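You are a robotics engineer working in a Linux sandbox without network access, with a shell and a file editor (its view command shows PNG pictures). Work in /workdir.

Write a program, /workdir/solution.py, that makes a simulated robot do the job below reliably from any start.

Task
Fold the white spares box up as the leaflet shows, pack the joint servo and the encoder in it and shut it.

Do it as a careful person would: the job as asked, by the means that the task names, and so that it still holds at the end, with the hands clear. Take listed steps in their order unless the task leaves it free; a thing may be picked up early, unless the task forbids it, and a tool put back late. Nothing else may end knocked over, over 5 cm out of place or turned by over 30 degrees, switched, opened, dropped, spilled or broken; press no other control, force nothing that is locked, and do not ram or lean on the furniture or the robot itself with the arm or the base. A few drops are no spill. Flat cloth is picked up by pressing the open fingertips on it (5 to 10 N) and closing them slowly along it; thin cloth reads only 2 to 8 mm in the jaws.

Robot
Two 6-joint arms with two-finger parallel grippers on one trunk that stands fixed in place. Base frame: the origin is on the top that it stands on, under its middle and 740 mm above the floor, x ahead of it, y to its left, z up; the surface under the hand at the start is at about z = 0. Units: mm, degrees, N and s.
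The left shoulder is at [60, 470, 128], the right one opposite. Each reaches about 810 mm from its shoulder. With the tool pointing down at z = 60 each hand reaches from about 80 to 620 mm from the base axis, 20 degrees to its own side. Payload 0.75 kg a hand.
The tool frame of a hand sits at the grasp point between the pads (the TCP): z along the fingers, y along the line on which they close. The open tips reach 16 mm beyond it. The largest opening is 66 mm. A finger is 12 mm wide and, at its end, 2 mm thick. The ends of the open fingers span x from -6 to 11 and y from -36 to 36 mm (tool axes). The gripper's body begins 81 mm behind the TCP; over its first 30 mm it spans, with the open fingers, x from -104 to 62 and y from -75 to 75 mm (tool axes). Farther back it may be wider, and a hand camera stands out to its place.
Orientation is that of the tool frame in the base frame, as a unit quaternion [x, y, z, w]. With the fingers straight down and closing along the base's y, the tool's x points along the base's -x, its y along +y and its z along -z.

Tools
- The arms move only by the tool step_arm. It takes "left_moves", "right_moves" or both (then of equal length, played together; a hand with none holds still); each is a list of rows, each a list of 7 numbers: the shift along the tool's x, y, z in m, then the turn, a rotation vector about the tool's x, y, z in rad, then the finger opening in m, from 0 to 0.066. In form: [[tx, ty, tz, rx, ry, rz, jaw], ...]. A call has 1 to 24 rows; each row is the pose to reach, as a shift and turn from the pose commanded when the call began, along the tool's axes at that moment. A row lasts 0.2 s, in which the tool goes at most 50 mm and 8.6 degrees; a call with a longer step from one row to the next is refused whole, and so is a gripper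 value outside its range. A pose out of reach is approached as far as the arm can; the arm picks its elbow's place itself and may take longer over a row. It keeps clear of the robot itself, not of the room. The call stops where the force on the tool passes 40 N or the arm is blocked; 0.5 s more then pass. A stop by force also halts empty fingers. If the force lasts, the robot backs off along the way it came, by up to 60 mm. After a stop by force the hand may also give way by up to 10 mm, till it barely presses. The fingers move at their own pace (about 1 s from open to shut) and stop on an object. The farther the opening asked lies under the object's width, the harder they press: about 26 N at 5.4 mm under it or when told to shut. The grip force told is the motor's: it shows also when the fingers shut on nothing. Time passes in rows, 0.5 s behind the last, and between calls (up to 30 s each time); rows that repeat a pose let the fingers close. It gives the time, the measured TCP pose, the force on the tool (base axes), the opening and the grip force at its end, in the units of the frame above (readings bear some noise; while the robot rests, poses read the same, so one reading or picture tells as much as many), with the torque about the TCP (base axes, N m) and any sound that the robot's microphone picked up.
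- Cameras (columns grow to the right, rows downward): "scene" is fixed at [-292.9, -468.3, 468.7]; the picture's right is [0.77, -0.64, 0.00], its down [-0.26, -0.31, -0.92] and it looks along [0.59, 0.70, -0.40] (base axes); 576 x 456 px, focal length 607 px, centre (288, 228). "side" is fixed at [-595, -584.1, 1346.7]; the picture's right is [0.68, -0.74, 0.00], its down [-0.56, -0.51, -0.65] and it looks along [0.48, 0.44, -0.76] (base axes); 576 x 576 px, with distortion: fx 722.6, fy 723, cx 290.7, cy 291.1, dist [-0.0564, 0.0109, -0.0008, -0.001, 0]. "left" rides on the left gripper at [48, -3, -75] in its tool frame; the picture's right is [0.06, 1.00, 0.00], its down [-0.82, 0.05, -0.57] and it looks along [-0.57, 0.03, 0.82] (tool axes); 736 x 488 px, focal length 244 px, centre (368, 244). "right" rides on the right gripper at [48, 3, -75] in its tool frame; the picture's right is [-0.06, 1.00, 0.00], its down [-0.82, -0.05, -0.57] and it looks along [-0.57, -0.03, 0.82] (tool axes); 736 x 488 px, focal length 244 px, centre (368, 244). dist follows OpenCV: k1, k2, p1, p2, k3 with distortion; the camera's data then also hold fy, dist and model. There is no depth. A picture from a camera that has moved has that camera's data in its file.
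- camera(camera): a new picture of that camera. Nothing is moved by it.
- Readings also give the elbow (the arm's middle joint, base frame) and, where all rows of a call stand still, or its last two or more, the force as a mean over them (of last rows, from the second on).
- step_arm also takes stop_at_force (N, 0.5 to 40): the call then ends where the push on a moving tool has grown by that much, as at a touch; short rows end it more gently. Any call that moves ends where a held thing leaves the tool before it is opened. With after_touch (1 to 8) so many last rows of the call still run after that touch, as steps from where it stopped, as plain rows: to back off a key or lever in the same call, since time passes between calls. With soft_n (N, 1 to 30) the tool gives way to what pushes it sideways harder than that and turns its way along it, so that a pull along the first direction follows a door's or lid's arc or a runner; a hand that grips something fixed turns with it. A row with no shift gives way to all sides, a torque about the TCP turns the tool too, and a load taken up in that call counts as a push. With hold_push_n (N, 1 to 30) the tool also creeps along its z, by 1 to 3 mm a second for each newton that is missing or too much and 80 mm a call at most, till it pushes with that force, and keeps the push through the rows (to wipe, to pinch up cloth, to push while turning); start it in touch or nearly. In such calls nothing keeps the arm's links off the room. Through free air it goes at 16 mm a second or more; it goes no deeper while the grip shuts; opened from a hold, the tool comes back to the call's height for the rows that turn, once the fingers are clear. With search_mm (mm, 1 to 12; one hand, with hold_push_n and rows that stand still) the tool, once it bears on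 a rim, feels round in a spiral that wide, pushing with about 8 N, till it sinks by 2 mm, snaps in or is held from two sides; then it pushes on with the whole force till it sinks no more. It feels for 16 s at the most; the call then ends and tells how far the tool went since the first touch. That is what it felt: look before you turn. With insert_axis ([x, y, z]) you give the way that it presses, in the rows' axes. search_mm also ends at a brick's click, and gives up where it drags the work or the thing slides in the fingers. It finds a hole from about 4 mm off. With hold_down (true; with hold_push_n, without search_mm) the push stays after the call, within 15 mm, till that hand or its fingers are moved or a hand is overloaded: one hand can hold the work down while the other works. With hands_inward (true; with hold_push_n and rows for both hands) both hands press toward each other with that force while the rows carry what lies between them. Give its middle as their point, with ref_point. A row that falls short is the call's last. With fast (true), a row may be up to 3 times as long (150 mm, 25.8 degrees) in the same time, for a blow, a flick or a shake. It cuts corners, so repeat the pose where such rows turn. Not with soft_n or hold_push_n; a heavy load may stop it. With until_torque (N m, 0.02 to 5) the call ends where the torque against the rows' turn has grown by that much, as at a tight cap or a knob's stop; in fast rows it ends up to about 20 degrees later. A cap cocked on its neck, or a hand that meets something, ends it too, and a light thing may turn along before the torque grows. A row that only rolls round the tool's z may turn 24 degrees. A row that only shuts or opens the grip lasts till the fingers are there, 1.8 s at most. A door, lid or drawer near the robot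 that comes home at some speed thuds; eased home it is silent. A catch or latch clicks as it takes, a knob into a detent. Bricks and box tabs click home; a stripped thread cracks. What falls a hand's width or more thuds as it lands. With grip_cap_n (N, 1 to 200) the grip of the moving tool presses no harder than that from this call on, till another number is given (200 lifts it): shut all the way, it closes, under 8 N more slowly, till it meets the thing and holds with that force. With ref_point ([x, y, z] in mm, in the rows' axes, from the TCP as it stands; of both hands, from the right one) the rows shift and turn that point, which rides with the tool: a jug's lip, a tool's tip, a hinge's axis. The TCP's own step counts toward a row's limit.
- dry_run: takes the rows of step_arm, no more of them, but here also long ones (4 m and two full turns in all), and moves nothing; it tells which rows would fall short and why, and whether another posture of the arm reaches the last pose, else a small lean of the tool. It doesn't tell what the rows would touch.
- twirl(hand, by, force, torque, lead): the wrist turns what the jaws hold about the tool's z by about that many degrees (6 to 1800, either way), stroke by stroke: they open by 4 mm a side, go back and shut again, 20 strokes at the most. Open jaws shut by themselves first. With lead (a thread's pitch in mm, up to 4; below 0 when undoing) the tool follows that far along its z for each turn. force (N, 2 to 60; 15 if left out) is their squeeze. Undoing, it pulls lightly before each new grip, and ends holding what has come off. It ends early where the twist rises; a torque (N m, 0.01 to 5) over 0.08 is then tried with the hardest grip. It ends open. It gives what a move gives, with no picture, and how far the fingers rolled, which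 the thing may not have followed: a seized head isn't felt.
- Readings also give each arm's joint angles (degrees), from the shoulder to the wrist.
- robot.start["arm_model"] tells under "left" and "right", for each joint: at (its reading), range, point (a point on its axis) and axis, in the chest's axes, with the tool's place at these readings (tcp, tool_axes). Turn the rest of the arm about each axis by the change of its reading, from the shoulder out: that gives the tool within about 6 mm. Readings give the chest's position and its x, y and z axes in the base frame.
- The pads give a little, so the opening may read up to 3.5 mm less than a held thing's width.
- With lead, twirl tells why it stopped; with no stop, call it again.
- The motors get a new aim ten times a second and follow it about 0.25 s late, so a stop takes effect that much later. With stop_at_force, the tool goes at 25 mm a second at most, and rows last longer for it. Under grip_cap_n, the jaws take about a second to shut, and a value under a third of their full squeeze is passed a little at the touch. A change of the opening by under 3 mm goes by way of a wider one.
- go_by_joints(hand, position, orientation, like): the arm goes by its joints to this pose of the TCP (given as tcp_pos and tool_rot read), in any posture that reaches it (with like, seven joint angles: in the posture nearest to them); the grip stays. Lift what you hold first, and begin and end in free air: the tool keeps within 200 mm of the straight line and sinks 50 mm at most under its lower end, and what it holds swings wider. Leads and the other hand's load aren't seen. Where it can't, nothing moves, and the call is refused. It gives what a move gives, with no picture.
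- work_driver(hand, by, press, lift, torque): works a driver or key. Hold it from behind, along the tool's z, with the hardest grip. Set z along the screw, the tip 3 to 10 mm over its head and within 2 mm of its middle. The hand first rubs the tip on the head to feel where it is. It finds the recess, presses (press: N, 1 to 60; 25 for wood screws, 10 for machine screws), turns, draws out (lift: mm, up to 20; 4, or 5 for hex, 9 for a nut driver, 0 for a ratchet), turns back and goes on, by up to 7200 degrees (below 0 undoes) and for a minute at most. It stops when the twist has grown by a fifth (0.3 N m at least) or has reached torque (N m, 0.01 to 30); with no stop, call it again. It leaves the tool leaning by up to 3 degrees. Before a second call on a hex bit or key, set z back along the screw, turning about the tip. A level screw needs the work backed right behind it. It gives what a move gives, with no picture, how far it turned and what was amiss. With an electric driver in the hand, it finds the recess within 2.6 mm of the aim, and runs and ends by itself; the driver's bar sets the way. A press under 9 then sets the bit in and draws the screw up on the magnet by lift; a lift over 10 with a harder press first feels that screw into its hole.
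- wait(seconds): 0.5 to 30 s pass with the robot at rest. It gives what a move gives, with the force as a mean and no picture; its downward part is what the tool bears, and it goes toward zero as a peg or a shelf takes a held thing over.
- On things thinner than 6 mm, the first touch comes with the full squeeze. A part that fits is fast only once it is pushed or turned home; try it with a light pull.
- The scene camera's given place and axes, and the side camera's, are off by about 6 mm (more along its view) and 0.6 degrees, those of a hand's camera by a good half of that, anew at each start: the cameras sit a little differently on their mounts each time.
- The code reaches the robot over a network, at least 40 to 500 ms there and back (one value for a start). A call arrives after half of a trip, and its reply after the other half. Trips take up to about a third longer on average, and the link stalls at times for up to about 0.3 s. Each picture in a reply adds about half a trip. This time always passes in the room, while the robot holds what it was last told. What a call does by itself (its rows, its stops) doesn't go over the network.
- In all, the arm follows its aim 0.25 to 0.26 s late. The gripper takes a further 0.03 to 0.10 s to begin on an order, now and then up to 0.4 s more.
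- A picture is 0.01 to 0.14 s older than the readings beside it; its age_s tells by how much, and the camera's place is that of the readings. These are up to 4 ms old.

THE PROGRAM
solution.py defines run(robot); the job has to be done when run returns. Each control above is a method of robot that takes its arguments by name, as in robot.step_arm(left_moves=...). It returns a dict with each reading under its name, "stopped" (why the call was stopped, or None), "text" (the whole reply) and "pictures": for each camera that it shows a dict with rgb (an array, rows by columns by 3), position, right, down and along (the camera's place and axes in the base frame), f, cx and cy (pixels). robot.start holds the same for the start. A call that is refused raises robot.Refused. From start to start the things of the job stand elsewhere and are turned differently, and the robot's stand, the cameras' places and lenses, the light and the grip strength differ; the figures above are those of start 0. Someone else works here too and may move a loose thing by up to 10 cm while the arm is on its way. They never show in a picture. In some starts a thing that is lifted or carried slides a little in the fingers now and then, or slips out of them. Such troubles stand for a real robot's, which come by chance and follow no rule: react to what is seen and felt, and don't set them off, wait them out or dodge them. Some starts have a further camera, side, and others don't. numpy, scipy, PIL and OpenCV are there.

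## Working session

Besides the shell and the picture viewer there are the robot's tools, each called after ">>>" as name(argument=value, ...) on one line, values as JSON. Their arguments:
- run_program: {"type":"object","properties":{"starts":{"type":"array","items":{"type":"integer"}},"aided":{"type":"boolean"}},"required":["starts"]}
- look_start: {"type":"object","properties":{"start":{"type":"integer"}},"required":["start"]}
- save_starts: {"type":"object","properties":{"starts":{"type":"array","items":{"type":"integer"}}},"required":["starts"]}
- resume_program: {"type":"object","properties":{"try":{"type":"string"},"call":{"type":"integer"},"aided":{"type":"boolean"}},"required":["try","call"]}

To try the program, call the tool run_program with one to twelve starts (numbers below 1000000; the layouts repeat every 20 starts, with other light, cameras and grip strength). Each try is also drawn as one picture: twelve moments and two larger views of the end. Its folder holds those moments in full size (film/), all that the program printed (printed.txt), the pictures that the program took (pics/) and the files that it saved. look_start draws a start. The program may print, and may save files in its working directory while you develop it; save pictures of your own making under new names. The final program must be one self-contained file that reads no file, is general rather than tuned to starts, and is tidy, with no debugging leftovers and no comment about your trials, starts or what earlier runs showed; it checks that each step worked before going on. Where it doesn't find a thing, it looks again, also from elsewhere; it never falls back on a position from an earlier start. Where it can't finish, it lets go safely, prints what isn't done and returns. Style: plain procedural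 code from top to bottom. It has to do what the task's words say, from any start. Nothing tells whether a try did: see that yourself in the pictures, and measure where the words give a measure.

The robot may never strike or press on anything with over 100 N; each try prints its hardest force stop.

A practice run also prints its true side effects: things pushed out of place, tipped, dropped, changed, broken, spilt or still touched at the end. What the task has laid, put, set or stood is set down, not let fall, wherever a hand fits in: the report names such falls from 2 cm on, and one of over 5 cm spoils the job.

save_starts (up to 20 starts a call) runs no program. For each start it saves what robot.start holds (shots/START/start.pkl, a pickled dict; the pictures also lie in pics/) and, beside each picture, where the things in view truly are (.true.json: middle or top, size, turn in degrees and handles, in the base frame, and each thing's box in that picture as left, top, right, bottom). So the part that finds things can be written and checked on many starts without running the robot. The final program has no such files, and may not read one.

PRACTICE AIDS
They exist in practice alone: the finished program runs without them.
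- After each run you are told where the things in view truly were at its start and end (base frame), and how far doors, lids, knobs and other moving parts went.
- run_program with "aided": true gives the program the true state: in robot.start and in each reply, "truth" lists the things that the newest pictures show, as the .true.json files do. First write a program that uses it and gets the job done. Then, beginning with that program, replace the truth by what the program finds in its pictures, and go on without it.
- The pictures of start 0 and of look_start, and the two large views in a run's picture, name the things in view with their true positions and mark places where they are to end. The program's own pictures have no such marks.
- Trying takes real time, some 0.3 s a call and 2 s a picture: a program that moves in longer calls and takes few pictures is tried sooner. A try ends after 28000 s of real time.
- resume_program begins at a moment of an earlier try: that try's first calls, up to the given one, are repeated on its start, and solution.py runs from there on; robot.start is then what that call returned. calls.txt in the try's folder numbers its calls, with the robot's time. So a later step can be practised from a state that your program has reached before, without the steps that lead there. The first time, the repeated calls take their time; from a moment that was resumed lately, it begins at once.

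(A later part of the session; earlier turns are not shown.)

>>> resume_program(try="072_start405", call=61, aided=true)

```text
start 405: the program ran to its end; ended at 373 s after 127 calls; force stops 0; side effects: none; picture: runs/073_start405/film.png
truly, at the start (base frame, mm): white spares box middle [265.0, 118.0, 2.0], turned -17.0 degrees; joint servo middle [335.0, -181.0, 10.0], turned -85.0 degrees; white spares box inside top [265.0, 119.0, 3.0], turned -17.0 degrees; encoder middle [128.0, -68.0, 10.0], turned -166.0 degrees; white spares box right side middle [361.0, 88.0, 2.0], turned to -0.0 degrees (shut 90.0, open 0.0); white spares box right back ear middle [393.0, 189.0, 2.0], turned to 0.0 degrees (shut 90.0, open 0.0); white spares box right front ear middle [329.0, -15.0, 2.0], turned to -0.0 degrees (shut 90.0, open 0.0); white spares box back wall middle [296.0, 219.0, 2.0], turned to -0.0 degrees (shut 90.0, open 0.0); white spares box inner wall middle [217.0, -37.0, 2.0], turned to 0.0 degrees (shut 90.0, open 0.0); white spares box front wall middle [233.0, 16.0, 2.0], turned to -0.0 degrees (shut 90.0, open 0.0); white spares box wall top middle [225.0, -11.0, 2.0], turned to -0.0 degrees (shut 90.0, open 0.0); red patch lead middle [317.0, -291.0, 3.0]; white spares box left side middle [168.0, 148.0, 2.0], turned to -0.0 degrees (shut 90.0, open 0.0); yellow patch lead middle [402.0, -291.0, 3.0]; white spares box right lid wing middle [414.0, 292.0, 2.0], turned to 0.0 degrees (shut 90.0, open 0.0); white spares box left back ear middle [200.0, 248.0, 2.0], turned to 0.0 degrees (shut 90.0, open 0.0)
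truly, at the end (base frame, mm): white spares box middle [265.0, 118.0, 2.0], turned -17.0 degrees; joint servo middle [-2.0, -99.0, 10.0], turned -159.0 degrees; white spares box inside top [265.0, 119.0, 3.0], turned -17.0 degrees; encoder middle [103.0, -220.0, 10.0], turned 92.0 degrees; white spares box left lid wing middle [240.0, 345.0, 2.0], turned to 0.0 degrees (shut 90.0, open 0.0); white spares box lid middle [326.0, 316.0, 2.0], turned to 0.0 degrees (shut 90.0, open 0.0); white spares box left back ear middle [200.0, 248.0, 2.0], turned to 0.0 degrees (shut 90.0, open 0.0); white spares box back wall middle [296.0, 219.0, 2.0], turned to -0.0 degrees (shut 90.0, open 0.0); white spares box right front ear middle [329.0, -15.0, 2.0], turned to -0.0 degrees (shut 90.0, open 0.0); white spares box inner wall middle [217.0, -37.0, 2.0], turned to 0.0 degrees (shut 90.0, open 0.0); red patch lead middle [317.0, -291.0, 3.0]; white spares box wall top middle [225.0, -11.0, 2.0], turned to -0.0 degrees (shut 90.0, open 0.0); yellow patch lead middle [402.0, -291.0, 3.0]; white spares box lid flap middle [355.0, 408.0, 2.0], turned to 0.0 degrees (shut 90.0, open 0.0); white spares box right lid wing middle [414.0, 292.0, 2.0], turned to 0.0 degrees (shut 90.0, open 0.0); white spares box front wall middle [233.0, 16.0, 2.0], turned to -0.0 degrees (shut 90.0, open 0.0)
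truly, parts that move: white spares box right side turns from 90 (shut) to 0 (open) degrees: -0 at the start, -0 to -0 on the way, -0 at the end; white spares box right back ear turns from 90 (shut) to 0 (open) degrees: 0 at the start, 0 to 0 on the way, 0 at the end; white spares box right front ear turns from 90 (shut) to 0 (open) degrees: -0 at the start, -0 to -0 on the way, -0 at the end; white spares box back wall turns from 90 (shut) to 0 (open) degrees: -0 at the start, -0 to -0 on the way, -0 at the end; white spares box inner wall turns from 90 (shut) to 0 (open) degrees: 0 at the start, 0 to 0 on the way, 0 at the end; white spares box front wall turns from 90 (shut) to 0 (open) degrees: -0 at the start, -0 to -0 on the way, -0 at the end; white spares box wall top turns from 90 (shut) to 0 (open) degrees: -0 at the start, -0 to -0 on the way, -0 at the end; white spares box left side turns from 90 (shut) to 0 (open) degrees: -0 at the start, -0 to -0 on the way, -0 at the end
```

>>> resume_program(try="071_start405", call=330, aided=true)

```text
start 405: the program ran to its end; ended at 1050 s after 110 calls; force stops 0; side effects: none; picture: runs/074_start405/film.png
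truly, at the start (base frame, mm): white spares box middle [265.0, 118.0, 2.0], turned -17.0 degrees; joint servo middle [335.0, -181.0, 10.0], turned -85.0 degrees; white spares box inside top [265.0, 119.0, 3.0], turned -17.0 degrees; encoder middle [128.0, -68.0, 10.0], turned -166.0 degrees; white spares box right side middle [361.0, 88.0, 2.0], turned to -0.0 degrees (shut 90.0, open 0.0); white spares box right back ear middle [393.0, 189.0, 2.0], turned to 0.0 degrees (shut 90.0, open 0.0); white spares box right front ear middle [329.0, -15.0, 2.0], turned to -0.0 degrees (shut 90.0, open 0.0); white spares box back wall middle [296.0, 219.0, 2.0], turned to -0.0 degrees (shut 90.0, open 0.0); white spares box inner wall middle [217.0, -37.0, 2.0], turned to 0.0 degrees (shut 90.0, open 0.0); white spares box front wall middle [233.0, 16.0, 2.0], turned to -0.0 degrees (shut 90.0, open 0.0); white spares box wall top middle [225.0, -11.0, 2.0], turned to -0.0 degrees (shut 90.0, open 0.0); red patch lead middle [317.0, -291.0, 3.0]; white spares box left side middle [168.0, 148.0, 2.0], turned to -0.0 degrees (shut 90.0, open 0.0); yellow patch lead middle [402.0, -291.0, 3.0]; white spares box right lid wing middle [414.0, 292.0, 2.0], turned to 0.0 degrees (shut 90.0, open 0.0); white spares box left back ear middle [200.0, 248.0, 2.0], turned to 0.0 degrees (shut 90.0, open 0.0)
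truly, at the end (base frame, mm): white spares box middle [217.0, 39.0, 2.0], turned 1.0 degrees; joint servo middle [244.0, 41.0, 13.0], turned 91.0 degrees; white spares box inside top [217.0, 41.0, 3.0], turned 1.0 degrees; encoder middle [180.0, 44.0, 13.0], turned 87.0 degrees; white spares box wall top middle [219.0, -39.0, 51.0], turned to 90.3 degrees (shut 90.0, open 0.0); white spares box lid flap middle [218.0, -31.0, 32.0], turned to 87.4 degrees (shut 90.0, open 0.0); white spares box front wall middle [219.0, -43.0, 26.0], turned to 89.4 degrees (shut 90.0, open 0.0); white spares box inner wall middle [219.0, -36.0, 26.0], turned to 88.9 degrees (shut 90.0, open 0.0); white spares box back wall middle [215.0, 122.0, 26.0], turned to 87.4 degrees (shut 90.0, open 0.0); white spares box right back ear middle [264.0, 119.0, 26.0], turned to 89.4 degrees (shut 90.0, open 0.0); white spares box left front ear middle [171.0, -40.0, 26.0], turned to 89.6 degrees (shut 90.0, open 0.0); white spares box lid middle [217.0, 46.0, 51.0], turned to 92.1 degrees (shut 90.0, open 0.0); white spares box left back ear middle [166.0, 117.0, 26.0], turned to 89.4 degrees (shut 90.0, open 0.0); white spares box right lid wing middle [289.0, 45.0, 32.0], turned to 87.9 degrees (shut 90.0, open 0.0); white spares box right side middle [293.0, 41.0, 26.0], turned to 89.9 degrees (shut 90.0, open 0.0); white spares box left lid wing middle [144.0, 41.0, 32.0], turned to 88.0 degrees (shut 90.0, open 0.0)
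truly, parts that move: white spares box right side turns from 90 (shut) to 0 (open) degrees: -0 at the start, -0 to 160.3 on the way, 89.9 at the end; white spares box right back ear turns from 90 (shut) to 0 (open) degrees: 0 at the start, -76.6 to 153.3 on the way, 89.4 at the end; white spares box right front ear turns from 90 (shut) to 0 (open) degrees: -0 at the start, -76.6 to 154 on the way, 89.6 at the end; white spares box back wall turns from 90 (shut) to 0 (open) degrees: -0 at the start, -0.1 to 90.5 on the way, 87.4 at the end; white spares box inner wall turns from 90 (shut) to 0 (open) degrees: 0 at the start, -0.1 to 109.9 on the way, 88.9 at the end; white spares box front wall turns from 90 (shut) to 0 (open) degrees: -0 at the start, -0.1 to 90.8 on the way, 89.4 at the end; white spares box wall top turns from 90 (shut) to 0 (open) degrees: -0 at the start, -1.1 to 97.4 on the way, 90.3 at the end; white spares box left side turns from 90 (shut) to 0 (open) degrees: -0 at the start, -0 to 156.7 on the way, 90.3 at the end
```

```bash
cd /workdir; python merge.py; for r in 073 074; do echo "-- $r"; cut -c1-170 runs/$r*/log.txt | grep -v "spotted"; done
```

```text
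-- 073
blank 0.87 [275. 120.   0.] -18.0
calibrated lllllrrrrr [257.2 119.9  -0.1] -16.8
gauge [-8.2  0.7 -0.1] 0.5
clear y 40.0
[114] holds r[-136.6 -186.3    6.4] err[-0.1 -0.7  0.4] F[-2. -3. -1.] w42.8 | box[265 118 -17   0] servo[ 121 -220   10   90    0] coder[  81  -18   10 -166    0]
[115] holds r[-135.9 -185.    34.5] err[ 0.5  0.7 -1.5] F[ 1.  3. -2.] w42.6 | coder[  82  -17   38 -166    1]
[117] holds r[-121.3 -350.9   35.5] err[ 0.1 -1.1 -0.5] F[ 1. -1. -4.] w42.5 | coder[  46 -179   40   43   11]
[118] set down r[-121.1 -351.5    6.4] err[ 0.3 -1.7  0.4] F[-1. -2.  4.] w39.8 | coder[  44 -179   11   49    4]
== room made: call 136, t 259, real 160
[143] holds r[ -31.1 -366.7    6.6] err[-1.  -1.5  0.6] F[ 3. -5. -1.] w50.8 | coder[  44 -178   10   49    0]
[144] holds r[ -31.  -365.4   34.6] err[-0.9 -0.2 -1.4] F[-3.  3. -3.] w50.8 | servo[ 122 -220   38   91    0]
[145] holds r[-187.7 -319.2   48.1] err[-1.3  2.5  2. ] F[-2.  0.  0.] w50.8 | servo[  -6 -135   53 -159    9]
[146] holds r[-193.5 -283.4   36.6] err[ 0.3 -0.5  0.5] F[ 1. -3. -2.] w50.8 | servo[  -1  -99   42 -160   10]
[147] set down r[-194.2 -283.     7.3] err[-0.4 -0.2  1.2] F[ 1. -4.  2.] w50.8 | servo[  -2  -98   13 -159    7]
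PUT servo [-10. -95.] pitch -35 roll -48
[156] holds r[-118.6 -352.8    5.9] err[ 1.  -2.  -0.1] F[-1.  2.  0.] w39.8 | servo[  -2  -99   10 -159    0]
[157] holds r[-119.2 -351.9   36. ] err[ 0.4 -1.1  0. ] F[ 1. -0. -3.] w39.8 | coder[  44 -178   40   49    0]
[159] holds r[-108.9 -277.2   45. ] err[ 0.4 -0.1 -1.1] F[-1.  0. -1.] w39.8 | coder[  84 -116   50 -131   10]
[160] holds r[-149.2 -243.4   36.1] err[ 0.4 -1.   0.1] F[ 1. -7. -3.] w39.8 | coder[  55  -71   41 -131   10]
[161] set down r[-149.6 -243.3    6.2] err[-0.  -0.9  0.1] F[0. 1. 1.] w39.7 | coder[  55  -72   11 -131    2]
PUT encoder [ 44. -69.] pitch -35 roll -80
[176] holds r[-146.7 -244.3    6.1] err[-0.5 -0.   0.1] F[ 0. -6. -1.] w39.3 | 
[177] holds r[-146.1 -243.9   34.3] err[ 0.1  0.4 -1.7] F[-1.  2. -3.] w39.3 | coder[  56  -72   38 -131    0]
[179] holds r[ -52.2 -371.8   35.1] err[ 0.2 -1.  -0.9] F[ 0.  2. -2.] w39.3 | coder[ 104 -220   39   91   11]
[180] set down r[ -52.4 -371.8    6.5] err[ 0.1 -1.   0.5] F[ 3. -4.  4.] w39.3 | coder[ 103 -220   10   92    0]
== room made: call 188, t 373, real 303
-- 074
[337] holds r[ -92.3 -260.     7. ] err[ 1.4 -0.8  1. ] F[-2. -0.  0.] w50.0 | box[216  40   2   0] servo[ 121 -221   10   89    0] coder[  45 -179   10   89    0] FL=43 
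[338] holds r[ -93.2 -259.    35.2] err[ 0.5  0.2 -0.8] F[-0.  4. -2.] w50.0 | servo[ 121 -220   38   89    0]
[339] holds r[-187.5 -168.    46.5] err[-0.1 -0.5  1. ] F[-0.  1. -2.] w50.0 | servo[  30 -138   51  162   10] RBE=86 BW=36
[340] holds r[-193.9 -127.3   36. ] err[-0.1  0.4  0. ] F[ 1. -3. -2.] w50.0 | servo[ 23 -97  41 162  10] LBE=86
[341] set down r[-194.3 -128.4    7.9] err[-0.4 -0.6  1.9] F[ 2. -2.  1.] w50.0 | servo[ 22 -98  13 162   7]
PUT servo [ 18. -93.] pitch -35 roll 12
== pack the servo: call 350, t 858, real 45
[357] holds r[-193.9 -129.3    5.1] err[-0.1 -1.2 -0.9] F[ 1. -1.  1.] w51.1 | servo[ 23 -97  10 163   0]
[358] holds r[-193.9 -128.4   33.8] err[-0.1 -0.3 -2.2] F[-1.  2. -3.] w51.1 | servo[ 23 -96  39 163   0]
[359] holds r[  31.2 -139.3   37. ] err[0.2 0.7 1. ] F[ 0. -1. -1.] w51.1 | servo[246 -97  42  92  10] RS=90
[360] holds r[30.8  0.6 67.9] err[-0.2  0.7 -0.1] F[-1. -8. -3.] w51.1 | servo[243  42  73  92  10]
[361] set down r[31.8 -0.1 11. ] err[ 0.8 -0.1  2. ] F[-1. -8.  1.] w51.1 | servo[244  42  16  92   8]
[368] look 0.91 0s [209.   43.1   1.9] err[-0.2  1.1 -0.1] IW89+3 | servo[243  42  13  92   0]
   gape 90 [('servo', array([31. , -0.6]), True), ('encoder', array([-173. , -219.3]), True)]
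[375] holds r[-173.3 -219.3    6. ] err[ 0.4 -0.8  0. ] F[-0. -0. -1.] w39.2 | 
[376] holds r[-173.8 -218.4   35. ] err[ 0.   0.1 -1. ] F[-2.  2. -2.] w39.2 | coder[  45 -179   39   89    0]
[377] holds r[-179.7 -168.4   44.7] err[-0.3 -0.8 -0.8] F[-1.  1. -0.] w39.2 | coder[  42 -132   49 -174   10]
[378] holds r[-190.  -122.1   36. ] err[ 0.1 -0.2 -0. ] F[ 1. -3. -2.] w39.2 | coder[  30  -86   41 -174    9]
[379] set down r[-190.7 -122.5    6.7] err[-0.6 -0.6  0.7] F[ 0. -2.  3.] w39.4 | coder[  29  -87   11 -174    3]
PUT encoder [ 23. -85.] pitch -35 roll -28
== pack the encoder: call 388, t 936, real 137
[404] holds r[-190.4 -121.7    6.9] err[-0.3  1.2  0.9] F[-2.  1. -0.] w39.2 | coder[  29  -87   10 -174    0]
[405] holds r[-191.5 -121.8   35.8] err[-1.4  1.1 -0.2] F[ 0.  2. -1.] w39.2 | coder[  28  -87   39 -174    0]
[406] holds r[ -31.9 -138.4   36.5] err[0.1 1.6 0.5] F[ 2. -2. -1.] w39.2 | coder[184 -95  39  88  11]
[407] holds r[-32.6  -0.7  68.8] err[-0.6 -0.7  0.8] F[ 0. -3. -2.] w39.2 | coder[180  42  72  88  11]
[408] set down r[-32.8   1.1  10.7] err[-0.8  1.1  1.7] F[0. 3. 3.] w39.1 | coder[179  44  13  88   1]
[415] look 0.89 1s [209.   43.1   1.9] err[-0.2  1.2 -0.1] IW89+3 | 
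   gape 90 [('servo', array([31. , -1.2]), True), ('encoder', array([-33.9,   2. ]), True)]
== shut the lid: call 415, t 992, real 202
[418] upright l[ 1.  63.7 70.6] err[ 1.1 -0.9  0.9] F[ 3. -2.  0.] w62.2 r[ -0.7 -86.1  32.4] err[-0.7  0.9  0.4] F[ 0.  0. -1.] w0.0 | box[217  42   2   0] LID=50 BW=90 
[419] lowered l[ 0.5 56.1 57.4] err[0.5 0.6 0.9] F[0. 1. 2.] w58.1 r[ -0.6 -86.1  32.4] err[-0.6  0.9  0.4] F[ 1. -1.  0.] w0.0 | LID=67
[425] flap in l[ 1.5 56.  57.5] err[1.5 0.5 1. ] F[1. 3. 0.] w58.2 r[ -0.9 -67.8  85.9] err[-0.9  0.5  1.6] F[ 1. -4. -0.] w0.0 | FL=102 LID=69
[428] entered l[ 0.7 52.5 53.1] err[ 0.7 -0.3  2.6] F[-1.  2.  3.] w58.6 r[ -2.3 -74.3  56.7] err[-2.3 -0.3 -1.6] F[ 1. -5. -0.] w0.0 | FL=98 LID=80
[431] down l[-0.5 53.2 48. ] err[-0.5  1.1  0.5] F[ 0. -0. -2.] w58.1 r[ -1.9 -55.2  53.8] err[-1.9 -0.2 -0.2] F[-4. -5. -3.] w0.0 | box[217  39   1   0] FL=87 BW=87 LID=
[440] look 0.94 1s [207.9  42.1   1.8] err[-1.8  1.1  0.5] IW89+3 BW87+3 LID92-6 | 
   gape 0 [('servo', array([32.1, -0.1]), True), ('encoder', array([-32.8,   2.9]), True)]
== end: call 440, t 1049, real 269
```

```bash
cd /workdir; export OMP_NUM_THREADS=1; python merge.py; diff tmp/solution_068.py solution.py; awk 'length>130' solution.py | wc -l; grep -n "# dev\|open(\|pickle\|truth\|robot\.\(say\|log\|check\|mark\)" solution.py; python -m pyflakes solution.py 2>&1 | head; cp solution.py tmp/solution_075.py; cp -r dev dev_1315
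```

```text
26c26
< # In the tool's frame: the middle between the fingertips, and the outermost corners of the gripper and its cameras.
---
> # In the tool's frame: the middle between the fingertips, and the corners of the open fingers, the gripper and its cameras.
27a28
> FINGERS = np.array([(x, y * s, z) for s in (-1, 1) for x, y, z in ((-6, 36, 16), (11, 36, 16), (-12, 50, -25), (14, 50, -25))])
167,168c168,177
< def has_room(hand, waypoint, ahead=355):
<     """Whether the hand gets there, clear of the robot's stand and base and of a leaflet that may lean back from x = ahead."""
---
> def leeway(hand, tip, R):
>     """How far the open hand stays from its arm's base and from the stand, which is a foot with a pole leaning back on it."""
>     x, y, z = (tip + (np.vstack([FINGERS, HULL]) - TIP) @ R.T).T
>     base = arms[hand]["points"][0]
>     from_stand = np.hypot(x + 0.26 * np.maximum(z - 80, 0), y) - np.interp(z, (45, 110), (48, 28))
>     return min(from_stand.min(), np.hypot(x - base[0], y - base[1]).min() - 105)
> 
> 
> def has_room(hand, waypoint, ahead=355, margin=25):
>     """Whether the hand gets there, clear of the robot by a margin and of a leaflet that may lean back from x = ahead."""
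170,174c179,180
<     corners = tip + (HULL - TIP) @ R.T
<     from_stand = corners[:, :2] + np.outer(np.maximum(corners[:, 2] - 80, 0), [0.26, 0])
<     return (solve(hand, tip, R, q) is not None and q[2] > 20 and abs(q[5]) < 155
<             and (corners @ [1, 0, -0.51]).max() < ahead and np.linalg.norm(from_stand, axis=1).min() > 58
<             and np.linalg.norm(tip[:2]) > 80 and np.linalg.norm((tip - arms[hand]["points"][0])[:2]) > 175)
---
>     return (leeway(hand, tip, R) > margin and solve(hand, tip, R, q) is not None and q[2] > 20 and abs(q[5]) < 155
>             and ((tip + (HULL - TIP) @ R.T) @ [1, 0, -0.51]).max() < ahead)
964a971,972
>     if "grasp" in state:
>         state["failed grasps"].append(state.pop("grasp"))
979c987
<     return np.array([np.clip(place[0], 110, 310), min(place[1], 20), 130])
---
>     return np.array([np.clip(place[0], 135, 310), min(place[1], 20), 130])
983c991
<     """The place and turn of the fingertips that take a part most handily and clear of other things, and their pitch."""
---
>     """The place, turn and pitch of the handiest grasp on a part that is clear of other things and has not failed yet."""
988c996
<     options = []
---
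>     options, nearest = [], cKDTree(things).query
994c1002,1005
<         options.append((abs(yaw) / 180 + abs(pitch) / 15 + (pitch > 0) + abs(slant) / 25 + crowding / 2, R, pitch))
---
>         crowding += max(0, 25 - min(leeway("right", grip, R), nearest(grip + (HULL - TIP) @ R.T)[0].min()))
>         failures = sum(np.linalg.norm(p - grip) < 15 and abs(R[:, 1] @ Q[:, 1]) > 0.98 for p, Q in state["failed grasps"])
>         awkwardness = abs(yaw) / 180 + abs(pitch) / 15 + (pitch > 0) + abs(slant) / 25
>         options.append((awkwardness + crowding / 2 + 4 * failures, R, pitch))
996c1007
<         if all(has_room("right", (p, R), max(355, grip[0] + 30)) for p in (grip, grip + 70 * Z, short_of(grip))):
---
>         if all(has_room("right", (p, R), max(355, grip[0] + 30), 0) for p in (grip, grip + 70 * Z, short_of(grip))):
1001a1013
>     state["grasp"] = grip, R
1009c1021
<     """Brings the open hand above a part, and goes after it till a picture from there shows it where the hand expects it."""
---
>     """Goes after a part with the open hand till a new picture, from above it or from elsewhere, shows it where expected."""
1015c1027,1029
<         if not seen:
---
>         if seen:
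>             items[name] = seen[0]
>         else:
1019,1021c1033
<             continue
<         items[name] = seen[0]
<         if np.linalg.norm(seen[0]["p"] - expected["p"]) < 10:
---
>         if np.linalg.norm(items[name]["p"] - expected["p"]) < 10:
1029c1041,1042
<     R_place = R_place @ turn(Y, pitch)
---
>     # A hand that leans farther than this would meet the box's wall.
>     R_place = R_place @ turn(Y, max(pitch, -25))
1043a1057
>     del state["grasp"]
1560c1574
<     state.update({"groups": [], "left to do": [step[0] for step in STEPS]})
---
>     state.update({"groups": [], "failed grasps": [], "left to do": [step[0] for step in STEPS]})
0
python3.13: No module named pyflakes
```

>>> run_program(starts=[500,502,505,507,509,512,516])

```text
start 500: the program ran to its end; ended at 943 s after 441 calls; force stops 0; side effects: none; picture: runs/075_start500/film.png
truly, at the start (base frame, mm): white spares box middle [194.0, 117.0, 2.0], turned 29.0 degrees; joint servo middle [184.0, -83.0, 10.0], turned 142.0 degrees; white spares box inside top [193.0, 118.0, 3.0], turned 29.0 degrees; encoder middle [410.0, -79.0, 10.0], turned -112.0 degrees; white spares box inner wall middle [274.0, -24.0, 2.0], turned to 0.0 degrees (shut 90.0, open 0.0); yellow patch lead middle [352.0, -241.0, 3.0]; white spares box wall top middle [260.0, 0.0, 2.0], turned to -0.0 degrees (shut 90.0, open 0.0); red patch lead middle [267.0, -241.0, 3.0]; blue patch lead middle [437.0, -242.0, 3.0]; white spares box front wall middle [246.0, 24.0, 2.0], turned to -0.0 degrees (shut 90.0, open 0.0); white spares box right front ear middle [335.0, 73.0, 2.0], turned to -0.0 degrees (shut 90.0, open 0.0); white spares box left front ear middle [159.0,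 -27.0, 2.0], turned to -0.0 degrees (shut 90.0, open 0.0); yellow banana plug middle [332.0, -343.0, 6.0], turned -70.0 degrees; yellow banana plug middle [372.0, -343.0, 6.0], turned -93.0 degrees; red banana plug middle [287.0, -343.0, 6.0], turned -100.0 degrees; blue banana plug middle [417.0, -343.0, 6.0], turned -96.0 degrees
truly, at the end (base frame, mm): white spares box middle [216.0, 35.0, 2.0], turned 4.0 degrees; joint servo middle [241.0, 40.0, 13.0], turned 94.0 degrees; white spares box inside top [216.0, 36.0, 3.0], turned 4.0 degrees; encoder middle [181.0, 34.0, 13.0], turned 93.0 degrees; white spares box wall top middle [221.0, -44.0, 51.0], turned to 87.5 degrees (shut 90.0, open 0.0); white spares box lid flap middle [221.0, -35.0, 33.0], turned to 87.9 degrees (shut 90.0, open 0.0); white spares box front wall middle [222.0, -47.0, 26.0], turned to 89.4 degrees (shut 90.0, open 0.0); white spares box inner wall middle [221.0, -40.0, 27.0], turned to 91.6 degrees (shut 90.0, open 0.0); white spares box right front ear middle [269.0, -40.0, 26.0], turned to 89.6 degrees (shut 90.0, open 0.0); white spares box back wall middle [210.0, 117.0, 26.0], turned to 87.3 degrees (shut 90.0, open 0.0); white spares box right back ear middle [259.0, 116.0, 26.0], turned to 89.4 degrees (shut 90.0, open 0.0); white spares box left front ear middle [174.0, -47.0, 26.0], turned to 89.6 degrees (shut 90.0, open 0.0); white spares box lid middle [215.0, 42.0, 52.0], turned to 91.6 degrees (shut 90.0, open 0.0); white spares box left back ear middle [161.0, 110.0, 26.0], turned to 89.4 degrees (shut 90.0, open 0.0); white spares box right lid wing middle [288.0, 43.0, 33.0], turned to 87.9 degrees (shut 90.0, open 0.0); white spares box right side middle [292.0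, 40.0, 26.0], turned to 89.8 degrees (shut 90.0, open 0.0)
truly, parts that move: white spares box inner wall turns from 90 (shut) to 0 (open) degrees: 0 at the start, 0 to 109.3 on the way, 91.6 at the end; white spares box wall top turns from 90 (shut) to 0 (open) degrees: -0 at the start, -0.8 to 97.3 on the way, 87.5 at the end; white spares box front wall turns from 90 (shut) to 0 (open) degrees: -0 at the start, -0.1 to 90.8 on the way, 89.4 at the end; white spares box right front ear turns from 90 (shut) to 0 (open) degrees: -0 at the start, -75 to 154.4 on the way, 89.6 at the end; white spares box left front ear turns from 90 (shut) to 0 (open) degrees: -0 at the start, -66.9 to 154 on the way, 89.6 at the end; white spares box right back ear turns from 90 (shut) to 0 (open) degrees: 0 at the start, -75 to 152.9 on the way, 89.4 at the end; white spares box right lid wing turns from 90 (shut) to 0 (open) degrees: 0 at the start, -0.2 to 149.8 on the way, 87.9 at the end; white spares box right side turns from 90 (shut) to 0 (open) degrees: -0 at the start, -0 to 159.8 on the way, 89.8 at the end
while trying to pack the encoder: the encoder isn't in the fingers
trying again to pack the encoder
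The box is folded, packed and shut.

start 502: the program ran to its end; ended at 934 s after 384 calls; force stops 0; side effects: none; picture: runs/075_start502/film.png
truly, at the start (base frame, mm): white spares box middle [135.0, 225.0, 2.0], turned 9.0 degrees; joint servo middle [98.0, -5.0, 10.0], turned 73.0 degrees; white spares box inside top [135.0, 226.0, 3.0], turned 9.0 degrees; encoder middle [264.0, -44.0, 10.0], turned 87.0 degrees; white spares box right front ear middle [251.0, 133.0, 2.0], turned to -0.0 degrees (shut 90.0, open 0.0); white spares box inner wall middle [159.0, 65.0, 2.0], turned to 0.0 degrees (shut 90.0, open 0.0); white spares box wall top middle [155.0, 92.0, 2.0], turned to -0.0 degrees (shut 90.0, open 0.0); white spares box front wall middle [151.0, 119.0, 2.0], turned to -0.0 degrees (shut 90.0, open 0.0); white spares box right back ear middle [219.0, 344.0, 2.0], turned to 0.0 degrees (shut 90.0, open 0.0); leaflet middle [499.0, 148.0, 133.0], turned -81.0 degrees; white spares box right lid wing middle [193.0, 446.0, 2.0], turned to 0.0 degrees (shut 90.0, open 0.0); yellow patch lead middle [302.0, -191.0, 3.0]; red patch lead middle [217.0, -191.0, 3.0]; blue patch lead middle [387.0, -192.0, 3.0]; white spares box right side middle [235.0, 240.0, 2.0], turned to -0.0 degrees (shut 90.0, open 0.0); white spares box left front ear middle [51.0, 103.0, 2.0], turned to -0.0 degrees (shut 90.0, open 0.0)
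truly, at the end (base frame, mm): white spares box middle [200.0, 37.0, 2.0], turned 0.0 degrees; joint servo middle [226.0, 39.0, 13.0], turned 90.0 degrees; white spares box inside top [200.0, 38.0, 3.0], turned 0.0 degrees; encoder middle [166.0, 39.0, 13.0], turned 89.0 degrees; white spares box wall top middle [200.0, -42.0, 50.0], turned to 91.3 degrees (shut 90.0, open 0.0); white spares box lid flap middle [200.0, -34.0, 32.0], turned to 87.5 degrees (shut 90.0, open 0.0); white spares box front wall middle [200.0, -45.0, 26.0], turned to 89.4 degrees (shut 90.0, open 0.0); white spares box right front ear middle [247.0, -42.0, 26.0], turned to 89.6 degrees (shut 90.0, open 0.0); white spares box inner wall middle [200.0, -38.0, 26.0], turned to 87.9 degrees (shut 90.0, open 0.0); white spares box back wall middle [200.0, 119.0, 26.0], turned to 87.4 degrees (shut 90.0, open 0.0); white spares box right back ear middle [249.0, 115.0, 26.0], turned to 89.4 degrees (shut 90.0, open 0.0); white spares box left front ear middle [153.0, -42.0, 26.0], turned to 89.6 degrees (shut 90.0, open 0.0); white spares box lid middle [200.0, 44.0, 51.0], turned to 92.1 degrees (shut 90.0, open 0.0); white spares box left back ear middle [152.0, 115.0, 26.0], turned to 89.4 degrees (shut 90.0, open 0.0); red patch lead middle [217.0, -191.0, 3.0]; yellow patch lead middle [302.0, -191.0, 3.0]
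truly, parts that move: white spares box right front ear turns from 90 (shut) to 0 (open) degrees: -0 at the start, -74.3 to 154 on the way, 89.6 at the end; white spares box inner wall turns from 90 (shut) to 0 (open) degrees: 0 at the start, -0.2 to 109.4 on the way, 87.9 at the end; white spares box wall top turns from 90 (shut) to 0 (open) degrees: -0 at the start, -1.3 to 97.2 on the way, 91.3 at the end; white spares box front wall turns from 90 (shut) to 0 (open) degrees: -0 at the start, -0.1 to 91.2 on the way, 89.4 at the end; white spares box right back ear turns from 90 (shut) to 0 (open) degrees: 0 at the start, -74.3 to 153.8 on the way, 89.4 at the end; white spares box right lid wing turns from 90 (shut) to 0 (open) degrees: 0 at the start, 0 to 150.8 on the way, 87.9 at the end; white spares box right side turns from 90 (shut) to 0 (open) degrees: -0 at the start, -0 to 159.6 on the way, 90 at the end; white spares box left front ear turns from 90 (shut) to 0 (open) degrees: -0 at the start, -66.7 to 154.4 on the way, 89.6 at the end
The box is folded, packed and shut.

start 505: the program ran to its end; ended at 837 s after 377 calls; force stops 0; side effects: none; picture: runs/075_start505/film.png
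truly, at the start (base frame, mm): white spares box middle [265.0, 118.0, 2.0], turned -17.0 degrees; joint servo middle [335.0, -181.0, 10.0], turned -85.0 degrees; white spares box inside top [265.0, 119.0, 3.0], turned -17.0 degrees; encoder middle [128.0, -68.0, 10.0], turned -166.0 degrees; white spares box right back ear middle [393.0, 189.0, 2.0], turned to 0.0 degrees (shut 90.0, open 0.0); white spares box right side middle [361.0, 88.0, 2.0], turned to -0.0 degrees (shut 90.0, open 0.0); white spares box back wall middle [296.0, 219.0, 2.0], turned to -0.0 degrees (shut 90.0, open 0.0); white spares box right lid wing middle [414.0, 292.0, 2.0], turned to 0.0 degrees (shut 90.0, open 0.0); yellow patch lead middle [402.0, -291.0, 3.0]; red patch lead middle [317.0, -291.0, 3.0]; white spares box lid middle [326.0, 316.0, 2.0], turned to 0.0 degrees (shut 90.0, open 0.0); blue patch lead middle [487.0, -292.0, 3.0]; leaflet middle [594.0, 72.0, 133.0], turned -91.0 degrees; white spares box right front ear middle [329.0, -15.0, 2.0], turned to -0.0 degrees (shut 90.0, open 0.0); white spares box left back ear middle [200.0, 248.0, 2.0], turned to 0.0 degrees (shut 90.0, open 0.0); yellow banana plug middle [382.0, -393.0, 6.0], turned -70.0 degrees
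truly, at the end (base frame, mm): white spares box middle [217.0, 34.0, 2.0], turned 2.0 degrees; joint servo middle [243.0, 37.0, 13.0], turned 92.0 degrees; white spares box inside top [217.0, 36.0, 3.0], turned 2.0 degrees; encoder middle [184.0, 36.0, 13.0], turned 92.0 degrees; white spares box wall top middle [220.0, -44.0, 51.0], turned to 88.3 degrees (shut 90.0, open 0.0); white spares box lid flap middle [220.0, -36.0, 32.0], turned to 87.4 degrees (shut 90.0, open 0.0); white spares box front wall middle [220.0, -48.0, 26.0], turned to 89.4 degrees (shut 90.0, open 0.0); white spares box right front ear middle [267.0, -43.0, 26.0], turned to 89.6 degrees (shut 90.0, open 0.0); white spares box inner wall middle [220.0, -41.0, 27.0], turned to 90.8 degrees (shut 90.0, open 0.0); white spares box left front ear middle [172.0, -46.0, 26.0], turned to 89.6 degrees (shut 90.0, open 0.0); white spares box back wall middle [214.0, 117.0, 26.0], turned to 87.4 degrees (shut 90.0, open 0.0); white spares box right back ear middle [264.0, 114.0, 26.0], turned to 89.4 degrees (shut 90.0, open 0.0); white spares box lid middle [217.0, 41.0, 51.0], turned to 92.2 degrees (shut 90.0, open 0.0); white spares box left back ear middle [165.0, 111.0, 26.0], turned to 89.4 degrees (shut 90.0, open 0.0); white spares box right lid wing middle [290.0, 40.0, 32.0], turned to 87.9 degrees (shut 90.0, open 0.0); white spares box right side middle [294.0, 37.0, 26.0], turned to 89.9 degrees (shut 90.0, open 0.0)
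truly, parts that move: white spares box right back ear turns from 90 (shut) to 0 (open) degrees: 0 at the start, -77.2 to 154.7 on the way, 89.4 at the end; white spares box right side turns from 90 (shut) to 0 (open) degrees: -0 at the start, -0 to 160.5 on the way, 89.9 at the end; white spares box back wall turns from 90 (shut) to 0 (open) degrees: -0 at the start, -0.1 to 90.5 on the way, 87.4 at the end; white spares box right lid wing turns from 90 (shut) to 0 (open) degrees: 0 at the start, 0 to 149.8 on the way, 87.9 at the end; white spares box lid turns from 90 (shut) to 0 (open) degrees: 0 at the start, -2 to 92.2 on the way, 92.2 at the end; white spares box right front ear turns from 90 (shut) to 0 (open) degrees: -0 at the start, -77.2 to 154.4 on the way, 89.6 at the end; white spares box left back ear turns from 90 (shut) to 0 (open) degrees: 0 at the start, -58.4 to 152.7 on the way, 89.4 at the end; white spares box left lid wing turns from 90 (shut) to 0 (open) degrees: 0 at the start, 0 to 151.1 on the way, 87.9 at the end
The box is folded, packed and shut.

start 507: the program ran to its end; ended at 835 s after 360 calls; force stops 0; side effects: none; picture: runs/075_start507/film.png
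truly, at the start (base frame, mm): white spares box middle [90.0, 154.0, 2.0], turned -4.0 degrees; joint servo middle [249.0, -96.0, 10.0], turned -87.0 degrees; white spares box inside top [90.0, 156.0, 3.0], turned -4.0 degrees; encoder middle [396.0, -39.0, 10.0], turned 108.0 degrees; white spares box right front ear middle [184.0, 41.0, 2.0], turned to -0.0 degrees (shut 90.0, open 0.0); leaflet middle [501.0, 251.0, 133.0], turned -88.0 degrees; white spares box right side middle [191.0, 148.0, 2.0], turned to -0.0 degrees (shut 90.0, open 0.0); white spares box inner wall middle [80.0, -7.0, 2.0], turned to 0.0 degrees (shut 90.0, open 0.0); white spares box wall top middle [82.0, 20.0, 2.0], turned to -0.0 degrees (shut 90.0, open 0.0); white spares box right back ear middle [198.0, 253.0, 2.0], turned to 0.0 degrees (shut 90.0, open 0.0); white spares box front wall middle [83.0, 48.0, 2.0], turned to -0.0 degrees (shut 90.0, open 0.0); white spares box right lid wing middle [194.0, 358.0, 2.0], turned to 0.0 degrees (shut 90.0, open 0.0); yellow patch lead middle [302.0, -241.0, 3.0]; red patch lead middle [217.0, -241.0, 3.0]; blue patch lead middle [387.0, -242.0, 3.0]; white spares box back wall middle [97.0, 260.0, 2.0], turned to -0.0 degrees (shut 90.0, open 0.0)
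truly, at the end (base frame, mm): white spares box middle [206.0, 39.0, 2.0], turned 2.0 degrees; joint servo middle [244.0, 43.0, 13.0], turned -88.0 degrees; white spares box inside top [206.0, 40.0, 3.0], turned 2.0 degrees; encoder middle [177.0, 41.0, 13.0], turned -89.0 degrees; white spares box wall top middle [208.0, -40.0, 51.0], turned to 90.4 degrees (shut 90.0, open 0.0); white spares box lid flap middle [208.0, -32.0, 34.0], turned to 88.1 degrees (shut 90.0, open 0.0); white spares box front wall middle [209.0, -43.0, 26.0], turned to 89.4 degrees (shut 90.0, open 0.0); white spares box right front ear middle [256.0, -38.0, 26.0], turned to 89.6 degrees (shut 90.0, open 0.0); white spares box inner wall middle [208.0, -36.0, 26.0], turned to 88.8 degrees (shut 90.0, open 0.0); white spares box left front ear middle [161.0, -41.0, 26.0], turned to 89.6 degrees (shut 90.0, open 0.0); white spares box back wall middle [204.0, 121.0, 26.0], turned to 87.3 degrees (shut 90.0, open 0.0); white spares box right back ear middle [253.0, 118.0, 26.0], turned to 89.4 degrees (shut 90.0, open 0.0); white spares box lid middle [206.0, 46.0, 52.0], turned to 91.3 degrees (shut 90.0, open 0.0); white spares box left back ear middle [155.0, 116.0, 26.0], turned to 89.4 degrees (shut 90.0, open 0.0); white spares box right lid wing middle [279.0, 44.0, 34.0], turned to 88.1 degrees (shut 90.0, open 0.0); white spares box right side middle [283.0, 41.0, 26.0], turned to 89.3 degrees (shut 90.0, open 0.0)
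truly, parts that move: white spares box right front ear turns from 90 (shut) to 0 (open) degrees: -0 at the start, -75.8 to 154.8 on the way, 89.6 at the end; white spares box right side turns from 90 (shut) to 0 (open) degrees: -0 at the start, -0 to 160.1 on the way, 89.3 at the end; white spares box inner wall turns from 90 (shut) to 0 (open) degrees: 0 at the start, -0.1 to 109.2 on the way, 88.8 at the end; white spares box wall top turns from 90 (shut) to 0 (open) degrees: -0 at the start, -1.1 to 97.2 on the way, 90.4 at the end; white spares box right back ear turns from 90 (shut) to 0 (open) degrees: 0 at the start, -75.8 to 152.1 on the way, 89.4 at the end; white spares box front wall turns from 90 (shut) to 0 (open) degrees: -0 at the start, -0.1 to 91.2 on the way, 89.4 at the end; white spares box right lid wing turns from 90 (shut) to 0 (open) degrees: 0 at the start, 0 to 150.9 on the way, 88.1 at the end; white spares box back wall turns from 90 (shut) to 0 (open) degrees: -0 at the start, -0.1 to 90.5 on the way, 87.3 at the end
The box is folded, packed and shut.

start 509: the program ran to its end; ended at 791 s after 358 calls; force stops 0; side effects: none; picture: runs/075_start509/film.png
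truly, at the start (base frame, mm): white spares box middle [249.0, -54.0, 2.0], turned 5.0 degrees; joint servo middle [93.0, -165.0, 10.0], turned -78.0 degrees; white spares box inside top [249.0, -53.0, 3.0], turned 5.0 degrees; encoder middle [82.0, -291.0, 10.0], turned 38.0 degrees; white spares box right side middle [350.0, -46.0, 2.0], turned to -0.0 degrees (shut 90.0, open 0.0); white spares box back wall middle [241.0, 51.0, 2.0], turned to -0.0 degrees (shut 90.0, open 0.0); white spares box right back ear middle [341.0, 59.0, 2.0], turned to 0.0 degrees (shut 90.0, open 0.0); leaflet middle [500.0, 61.0, 133.0], turned -96.0 degrees; white spares box left side middle [148.0, -63.0, 2.0], turned to -0.0 degrees (shut 90.0, open 0.0); white spares box front wall middle [258.0, -160.0, 2.0], turned to -0.0 degrees (shut 90.0, open 0.0); white spares box left back ear middle [140.0, 43.0, 2.0], turned to 0.0 degrees (shut 90.0, open 0.0); white spares box right front ear middle [359.0, -153.0, 2.0], turned to -0.0 degrees (shut 90.0, open 0.0); white spares box lid middle [232.0, 152.0, 2.0], turned to 0.0 degrees (shut 90.0, open 0.0); white spares box right lid wing middle [323.0, 163.0, 2.0], turned to 0.0 degrees (shut 90.0, open 0.0); white spares box wall top middle [260.0, -188.0, 2.0], turned to -0.0 degrees (shut 90.0, open 0.0); white spares box inner wall middle [262.0, -216.0, 2.0], turned to 0.0 degrees (shut 90.0, open 0.0)
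truly, at the end (base frame, mm): white spares box middle [207.0, 36.0, 2.0], turned 3.0 degrees; joint servo middle [242.0, 41.0, 13.0], turned -87.0 degrees; white spares box inside top [206.0, 38.0, 3.0], turned 3.0 degrees; encoder middle [176.0, 38.0, 13.0], turned -89.0 degrees; white spares box wall top middle [210.0, -42.0, 51.0], turned to 90.2 degrees (shut 90.0, open 0.0); white spares box lid flap middle [210.0, -34.0, 33.0], turned to 87.7 degrees (shut 90.0, open 0.0); white spares box front wall middle [210.0, -46.0, 26.0], turned to 89.4 degrees (shut 90.0, open 0.0); white spares box right front ear middle [258.0, -40.0, 26.0], turned to 89.6 degrees (shut 90.0, open 0.0); white spares box inner wall middle [210.0, -39.0, 26.0], turned to 89.0 degrees (shut 90.0, open 0.0); white spares box back wall middle [202.0, 119.0, 26.0], turned to 87.3 degrees (shut 90.0, open 0.0); white spares box left front ear middle [163.0, -45.0, 26.0], turned to 89.6 degrees (shut 90.0, open 0.0); white spares box right back ear middle [252.0, 117.0, 26.0], turned to 89.4 degrees (shut 90.0, open 0.0); white spares box lid middle [206.0, 43.0, 52.0], turned to 91.8 degrees (shut 90.0, open 0.0); white spares box left back ear middle [154.0, 112.0, 26.0], turned to 89.4 degrees (shut 90.0, open 0.0); white spares box right lid wing middle [279.0, 43.0, 33.0], turned to 87.8 degrees (shut 90.0, open 0.0); white spares box right side middle [283.0, 40.0, 26.0], turned to 89.6 degrees (shut 90.0, open 0.0)
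truly, parts that move: white spares box right side turns from 90 (shut) to 0 (open) degrees: -0 at the start, -0 to 159.8 on the way, 89.6 at the end; white spares box back wall turns from 90 (shut) to 0 (open) degrees: -0 at the start, -0.1 to 90.5 on the way, 87.3 at the end; white spares box right back ear turns from 90 (shut) to 0 (open) degrees: 0 at the start, -74.9 to 153.8 on the way, 89.4 at the end; white spares box left side turns from 90 (shut) to 0 (open) degrees: -0 at the start, -0 to 156.6 on the way, 89.7 at the end; white spares box front wall turns from 90 (shut) to 0 (open) degrees: -0 at the start, -0.1 to 91.2 on the way, 89.4 at the end; white spares box left back ear turns from 90 (shut) to 0 (open) degrees: 0 at the start, -57.5 to 154 on the way, 89.4 at the end; white spares box right front ear turns from 90 (shut) to 0 (open) degrees: -0 at the start, -75 to 154.7 on the way, 89.6 at the end; white spares box lid turns from 90 (shut) to 0 (open) degrees: 0 at the start, -1.7 to 91.8 on the way, 91.8 at the end
The box is folded, packed and shut.

start 512: the program ran to its end; ended at 784 s after 358 calls; force stops 0; side effects: none; picture: runs/075_start512/film.png
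truly, at the start (base frame, mm): white spares box middle [190.0, 153.0, 2.0], turned 14.0 degrees; joint servo middle [383.0, -117.0, 10.0], turned -155.0 degrees; white spares box inside top [189.0, 154.0, 3.0], turned 14.0 degrees; encoder middle [203.0, -73.0, 10.0], turned -133.0 degrees; leaflet middle [538.0, 217.0, 133.0], turned -86.0 degrees; white spares box right side middle [288.0, 177.0, 2.0], turned to -0.0 degrees (shut 90.0, open 0.0); white spares box inner wall middle [229.0, -4.0, 2.0], turned to 0.0 degrees (shut 90.0, open 0.0); white spares box right front ear middle [314.0, 73.0, 2.0], turned to -0.0 degrees (shut 90.0, open 0.0); white spares box wall top middle [222.0, 23.0, 2.0], turned to -0.0 degrees (shut 90.0, open 0.0); white spares box right back ear middle [262.0, 280.0, 2.0], turned to 0.0 degrees (shut 90.0, open 0.0); white spares box front wall middle [215.0, 50.0, 2.0], turned to -0.0 degrees (shut 90.0, open 0.0); yellow patch lead middle [352.0, -241.0, 3.0]; red patch lead middle [267.0, -241.0, 3.0]; blue patch lead middle [437.0, -242.0, 3.0]; white spares box back wall middle [164.0, 256.0, 2.0], turned to -0.0 degrees (shut 90.0, open 0.0); white spares box right lid wing middle [227.0, 379.0, 2.0], turned to 0.0 degrees (shut 90.0, open 0.0)
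truly, at the end (base frame, mm): white spares box middle [207.0, 37.0, 2.0], turned 1.0 degrees; joint servo middle [243.0, 39.0, 13.0], turned -89.0 degrees; white spares box inside top [207.0, 39.0, 3.0], turned 1.0 degrees; encoder middle [179.0, 37.0, 13.0], turned -90.0 degrees; white spares box wall top middle [209.0, -42.0, 51.0], turned to 90.5 degrees (shut 90.0, open 0.0); white spares box lid flap middle [209.0, -33.0, 32.0], turned to 87.4 degrees (shut 90.0, open 0.0); white spares box front wall middle [209.0, -45.0, 26.0], turned to 89.4 degrees (shut 90.0, open 0.0); white spares box right front ear middle [256.0, -40.0, 26.0], turned to 89.6 degrees (shut 90.0, open 0.0); white spares box inner wall middle [209.0, -38.0, 26.0], turned to 88.6 degrees (shut 90.0, open 0.0); white spares box back wall middle [205.0, 120.0, 26.0], turned to 87.4 degrees (shut 90.0, open 0.0); white spares box left front ear middle [161.0, -43.0, 26.0], turned to 89.6 degrees (shut 90.0, open 0.0); white spares box right back ear middle [254.0, 116.0, 26.0], turned to 89.4 degrees (shut 90.0, open 0.0); white spares box lid middle [207.0, 44.0, 51.0], turned to 92.1 degrees (shut 90.0, open 0.0); white spares box left back ear middle [156.0, 114.0, 26.0], turned to 89.4 degrees (shut 90.0, open 0.0); white spares box right lid wing middle [279.0, 42.0, 32.0], turned to 87.9 degrees (shut 90.0, open 0.0); white spares box right side middle [283.0, 39.0, 26.0], turned to 89.9 degrees (shut 90.0, open 0.0)
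truly, parts that move: white spares box right side turns from 90 (shut) to 0 (open) degrees: -0 at the start, -0 to 160.2 on the way, 89.9 at the end; white spares box inner wall turns from 90 (shut) to 0 (open) degrees: 0 at the start, -0.1 to 109.6 on the way, 88.6 at the end; white spares box right front ear turns from 90 (shut) to 0 (open) degrees: -0 at the start, -76.1 to 154.3 on the way, 89.6 at the end; white spares box wall top turns from 90 (shut) to 0 (open) degrees: -0 at the start, -1 to 97.1 on the way, 90.5 at the end; white spares box right back ear turns from 90 (shut) to 0 (open) degrees: 0 at the start, -76.1 to 155 on the way, 89.4 at the end; white spares box front wall turns from 90 (shut) to 0 (open) degrees: -0 at the start, -0.1 to 91 on the way, 89.4 at the end; white spares box back wall turns from 90 (shut) to 0 (open) degrees: -0 at the start, -0.1 to 90.5 on the way, 87.4 at the end; white spares box right lid wing turns from 90 (shut) to 0 (open) degrees: 0 at the start, 0 to 151.1 on the way, 87.9 at the end
The box is folded, packed and shut.

start 516: the program ran to its end; ended at 860 s after 384 calls; force stops 0; side effects: none; picture: runs/075_start516/film.png
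truly, at the start (base frame, mm): white spares box middle [206.0, 109.0, 2.0], turned -23.0 degrees; joint servo middle [182.0, -121.0, 10.0], turned 112.0 degrees; white spares box inside top [207.0, 111.0, 3.0], turned -23.0 degrees; encoder middle [379.0, -153.0, 10.0], turned -26.0 degrees; white spares box right back ear middle [341.0, 166.0, 2.0], turned to 0.0 degrees (shut 90.0, open 0.0); white spares box right lid wing middle [374.0, 266.0, 2.0], turned to 0.0 degrees (shut 90.0, open 0.0); leaflet middle [565.0, 251.0, 133.0], turned -88.0 degrees; white spares box right front ear middle [256.0, -30.0, 2.0], turned to -0.0 degrees (shut 90.0, open 0.0); white spares box right side middle [299.0, 69.0, 2.0], turned to -0.0 degrees (shut 90.0, open 0.0); white spares box back wall middle [249.0, 207.0, 2.0], turned to -0.0 degrees (shut 90.0, open 0.0); white spares box lid middle [289.0, 299.0, 2.0], turned to 0.0 degrees (shut 90.0, open 0.0); red patch lead middle [317.0, -291.0, 3.0]; yellow patch lead middle [402.0, -291.0, 3.0]; white spares box inner wall middle [142.0, -39.0, 2.0], turned to 0.0 degrees (shut 90.0, open 0.0); white spares box wall top middle [153.0, -14.0, 2.0], turned to -0.0 degrees (shut 90.0, open 0.0); white spares box front wall middle [164.0, 12.0, 2.0], turned to -0.0 degrees (shut 90.0, open 0.0)
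truly, at the end (base frame, mm): white spares box middle [210.0, 36.0, 2.0], turned 3.0 degrees; joint servo middle [234.0, 42.0, 13.0], turned 93.0 degrees; white spares box inside top [209.0, 38.0, 3.0], turned 3.0 degrees; encoder middle [178.0, 39.0, 13.0], turned -90.0 degrees; white spares box wall top middle [213.0, -42.0, 50.0], turned to 92.9 degrees (shut 90.0, open 0.0); white spares box lid flap middle [213.0, -34.0, 32.0], turned to 87.3 degrees (shut 90.0, open 0.0); white spares box front wall middle [213.0, -45.0, 26.0], turned to 89.4 degrees (shut 90.0, open 0.0); white spares box right front ear middle [260.0, -40.0, 26.0], turned to 89.6 degrees (shut 90.0, open 0.0); white spares box inner wall middle [213.0, -38.0, 26.0], turned to 86.2 degrees (shut 90.0, open 0.0); white spares box back wall middle [206.0, 119.0, 26.0], turned to 87.4 degrees (shut 90.0, open 0.0); white spares box left front ear middle [166.0, -44.0, 26.0], turned to 89.6 degrees (shut 90.0, open 0.0); white spares box right back ear middle [255.0, 117.0, 26.0], turned to 89.4 degrees (shut 90.0, open 0.0); white spares box lid middle [209.0, 44.0, 51.0], turned to 92.2 degrees (shut 90.0, open 0.0); white spares box left back ear middle [157.0, 113.0, 26.0], turned to 89.4 degrees (shut 90.0, open 0.0); white spares box right lid wing middle [282.0, 44.0, 32.0], turned to 87.8 degrees (shut 90.0, open 0.0); white spares box right side middle [286.0, 40.0, 26.0], turned to 89.6 degrees (shut 90.0, open 0.0)
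truly, parts that move: white spares box right back ear turns from 90 (shut) to 0 (open) degrees: 0 at the start, -76 to 153.6 on the way, 89.4 at the end; white spares box right lid wing turns from 90 (shut) to 0 (open) degrees: 0 at the start, 0 to 150.1 on the way, 87.8 at the end; white spares box right front ear turns from 90 (shut) to 0 (open) degrees: -0 at the start, -76.1 to 153 on the way, 89.6 at the end; white spares box right side turns from 90 (shut) to 0 (open) degrees: -0 at the start, -0 to 160.2 on the way, 89.6 at the end; white spares box back wall turns from 90 (shut) to 0 (open) degrees: -0 at the start, -0.2 to 90.5 on the way, 87.4 at the end; white spares box lid turns from 90 (shut) to 0 (open) degrees: 0 at the start, -1.5 to 92.2 on the way, 92.2 at the end; white spares box inner wall turns from 90 (shut) to 0 (open) degrees: 0 at the start, -0.1 to 108.9 on the way, 86.2 at the end; white spares box wall top turns from 90 (shut) to 0 (open) degrees: -0 at the start, -1.4 to 97.1 on the way, 92.9 at the end
while trying to pack the servo: the servo isn't in the fingers
trying again to pack the servo
The box is folded, packed and shut.
```

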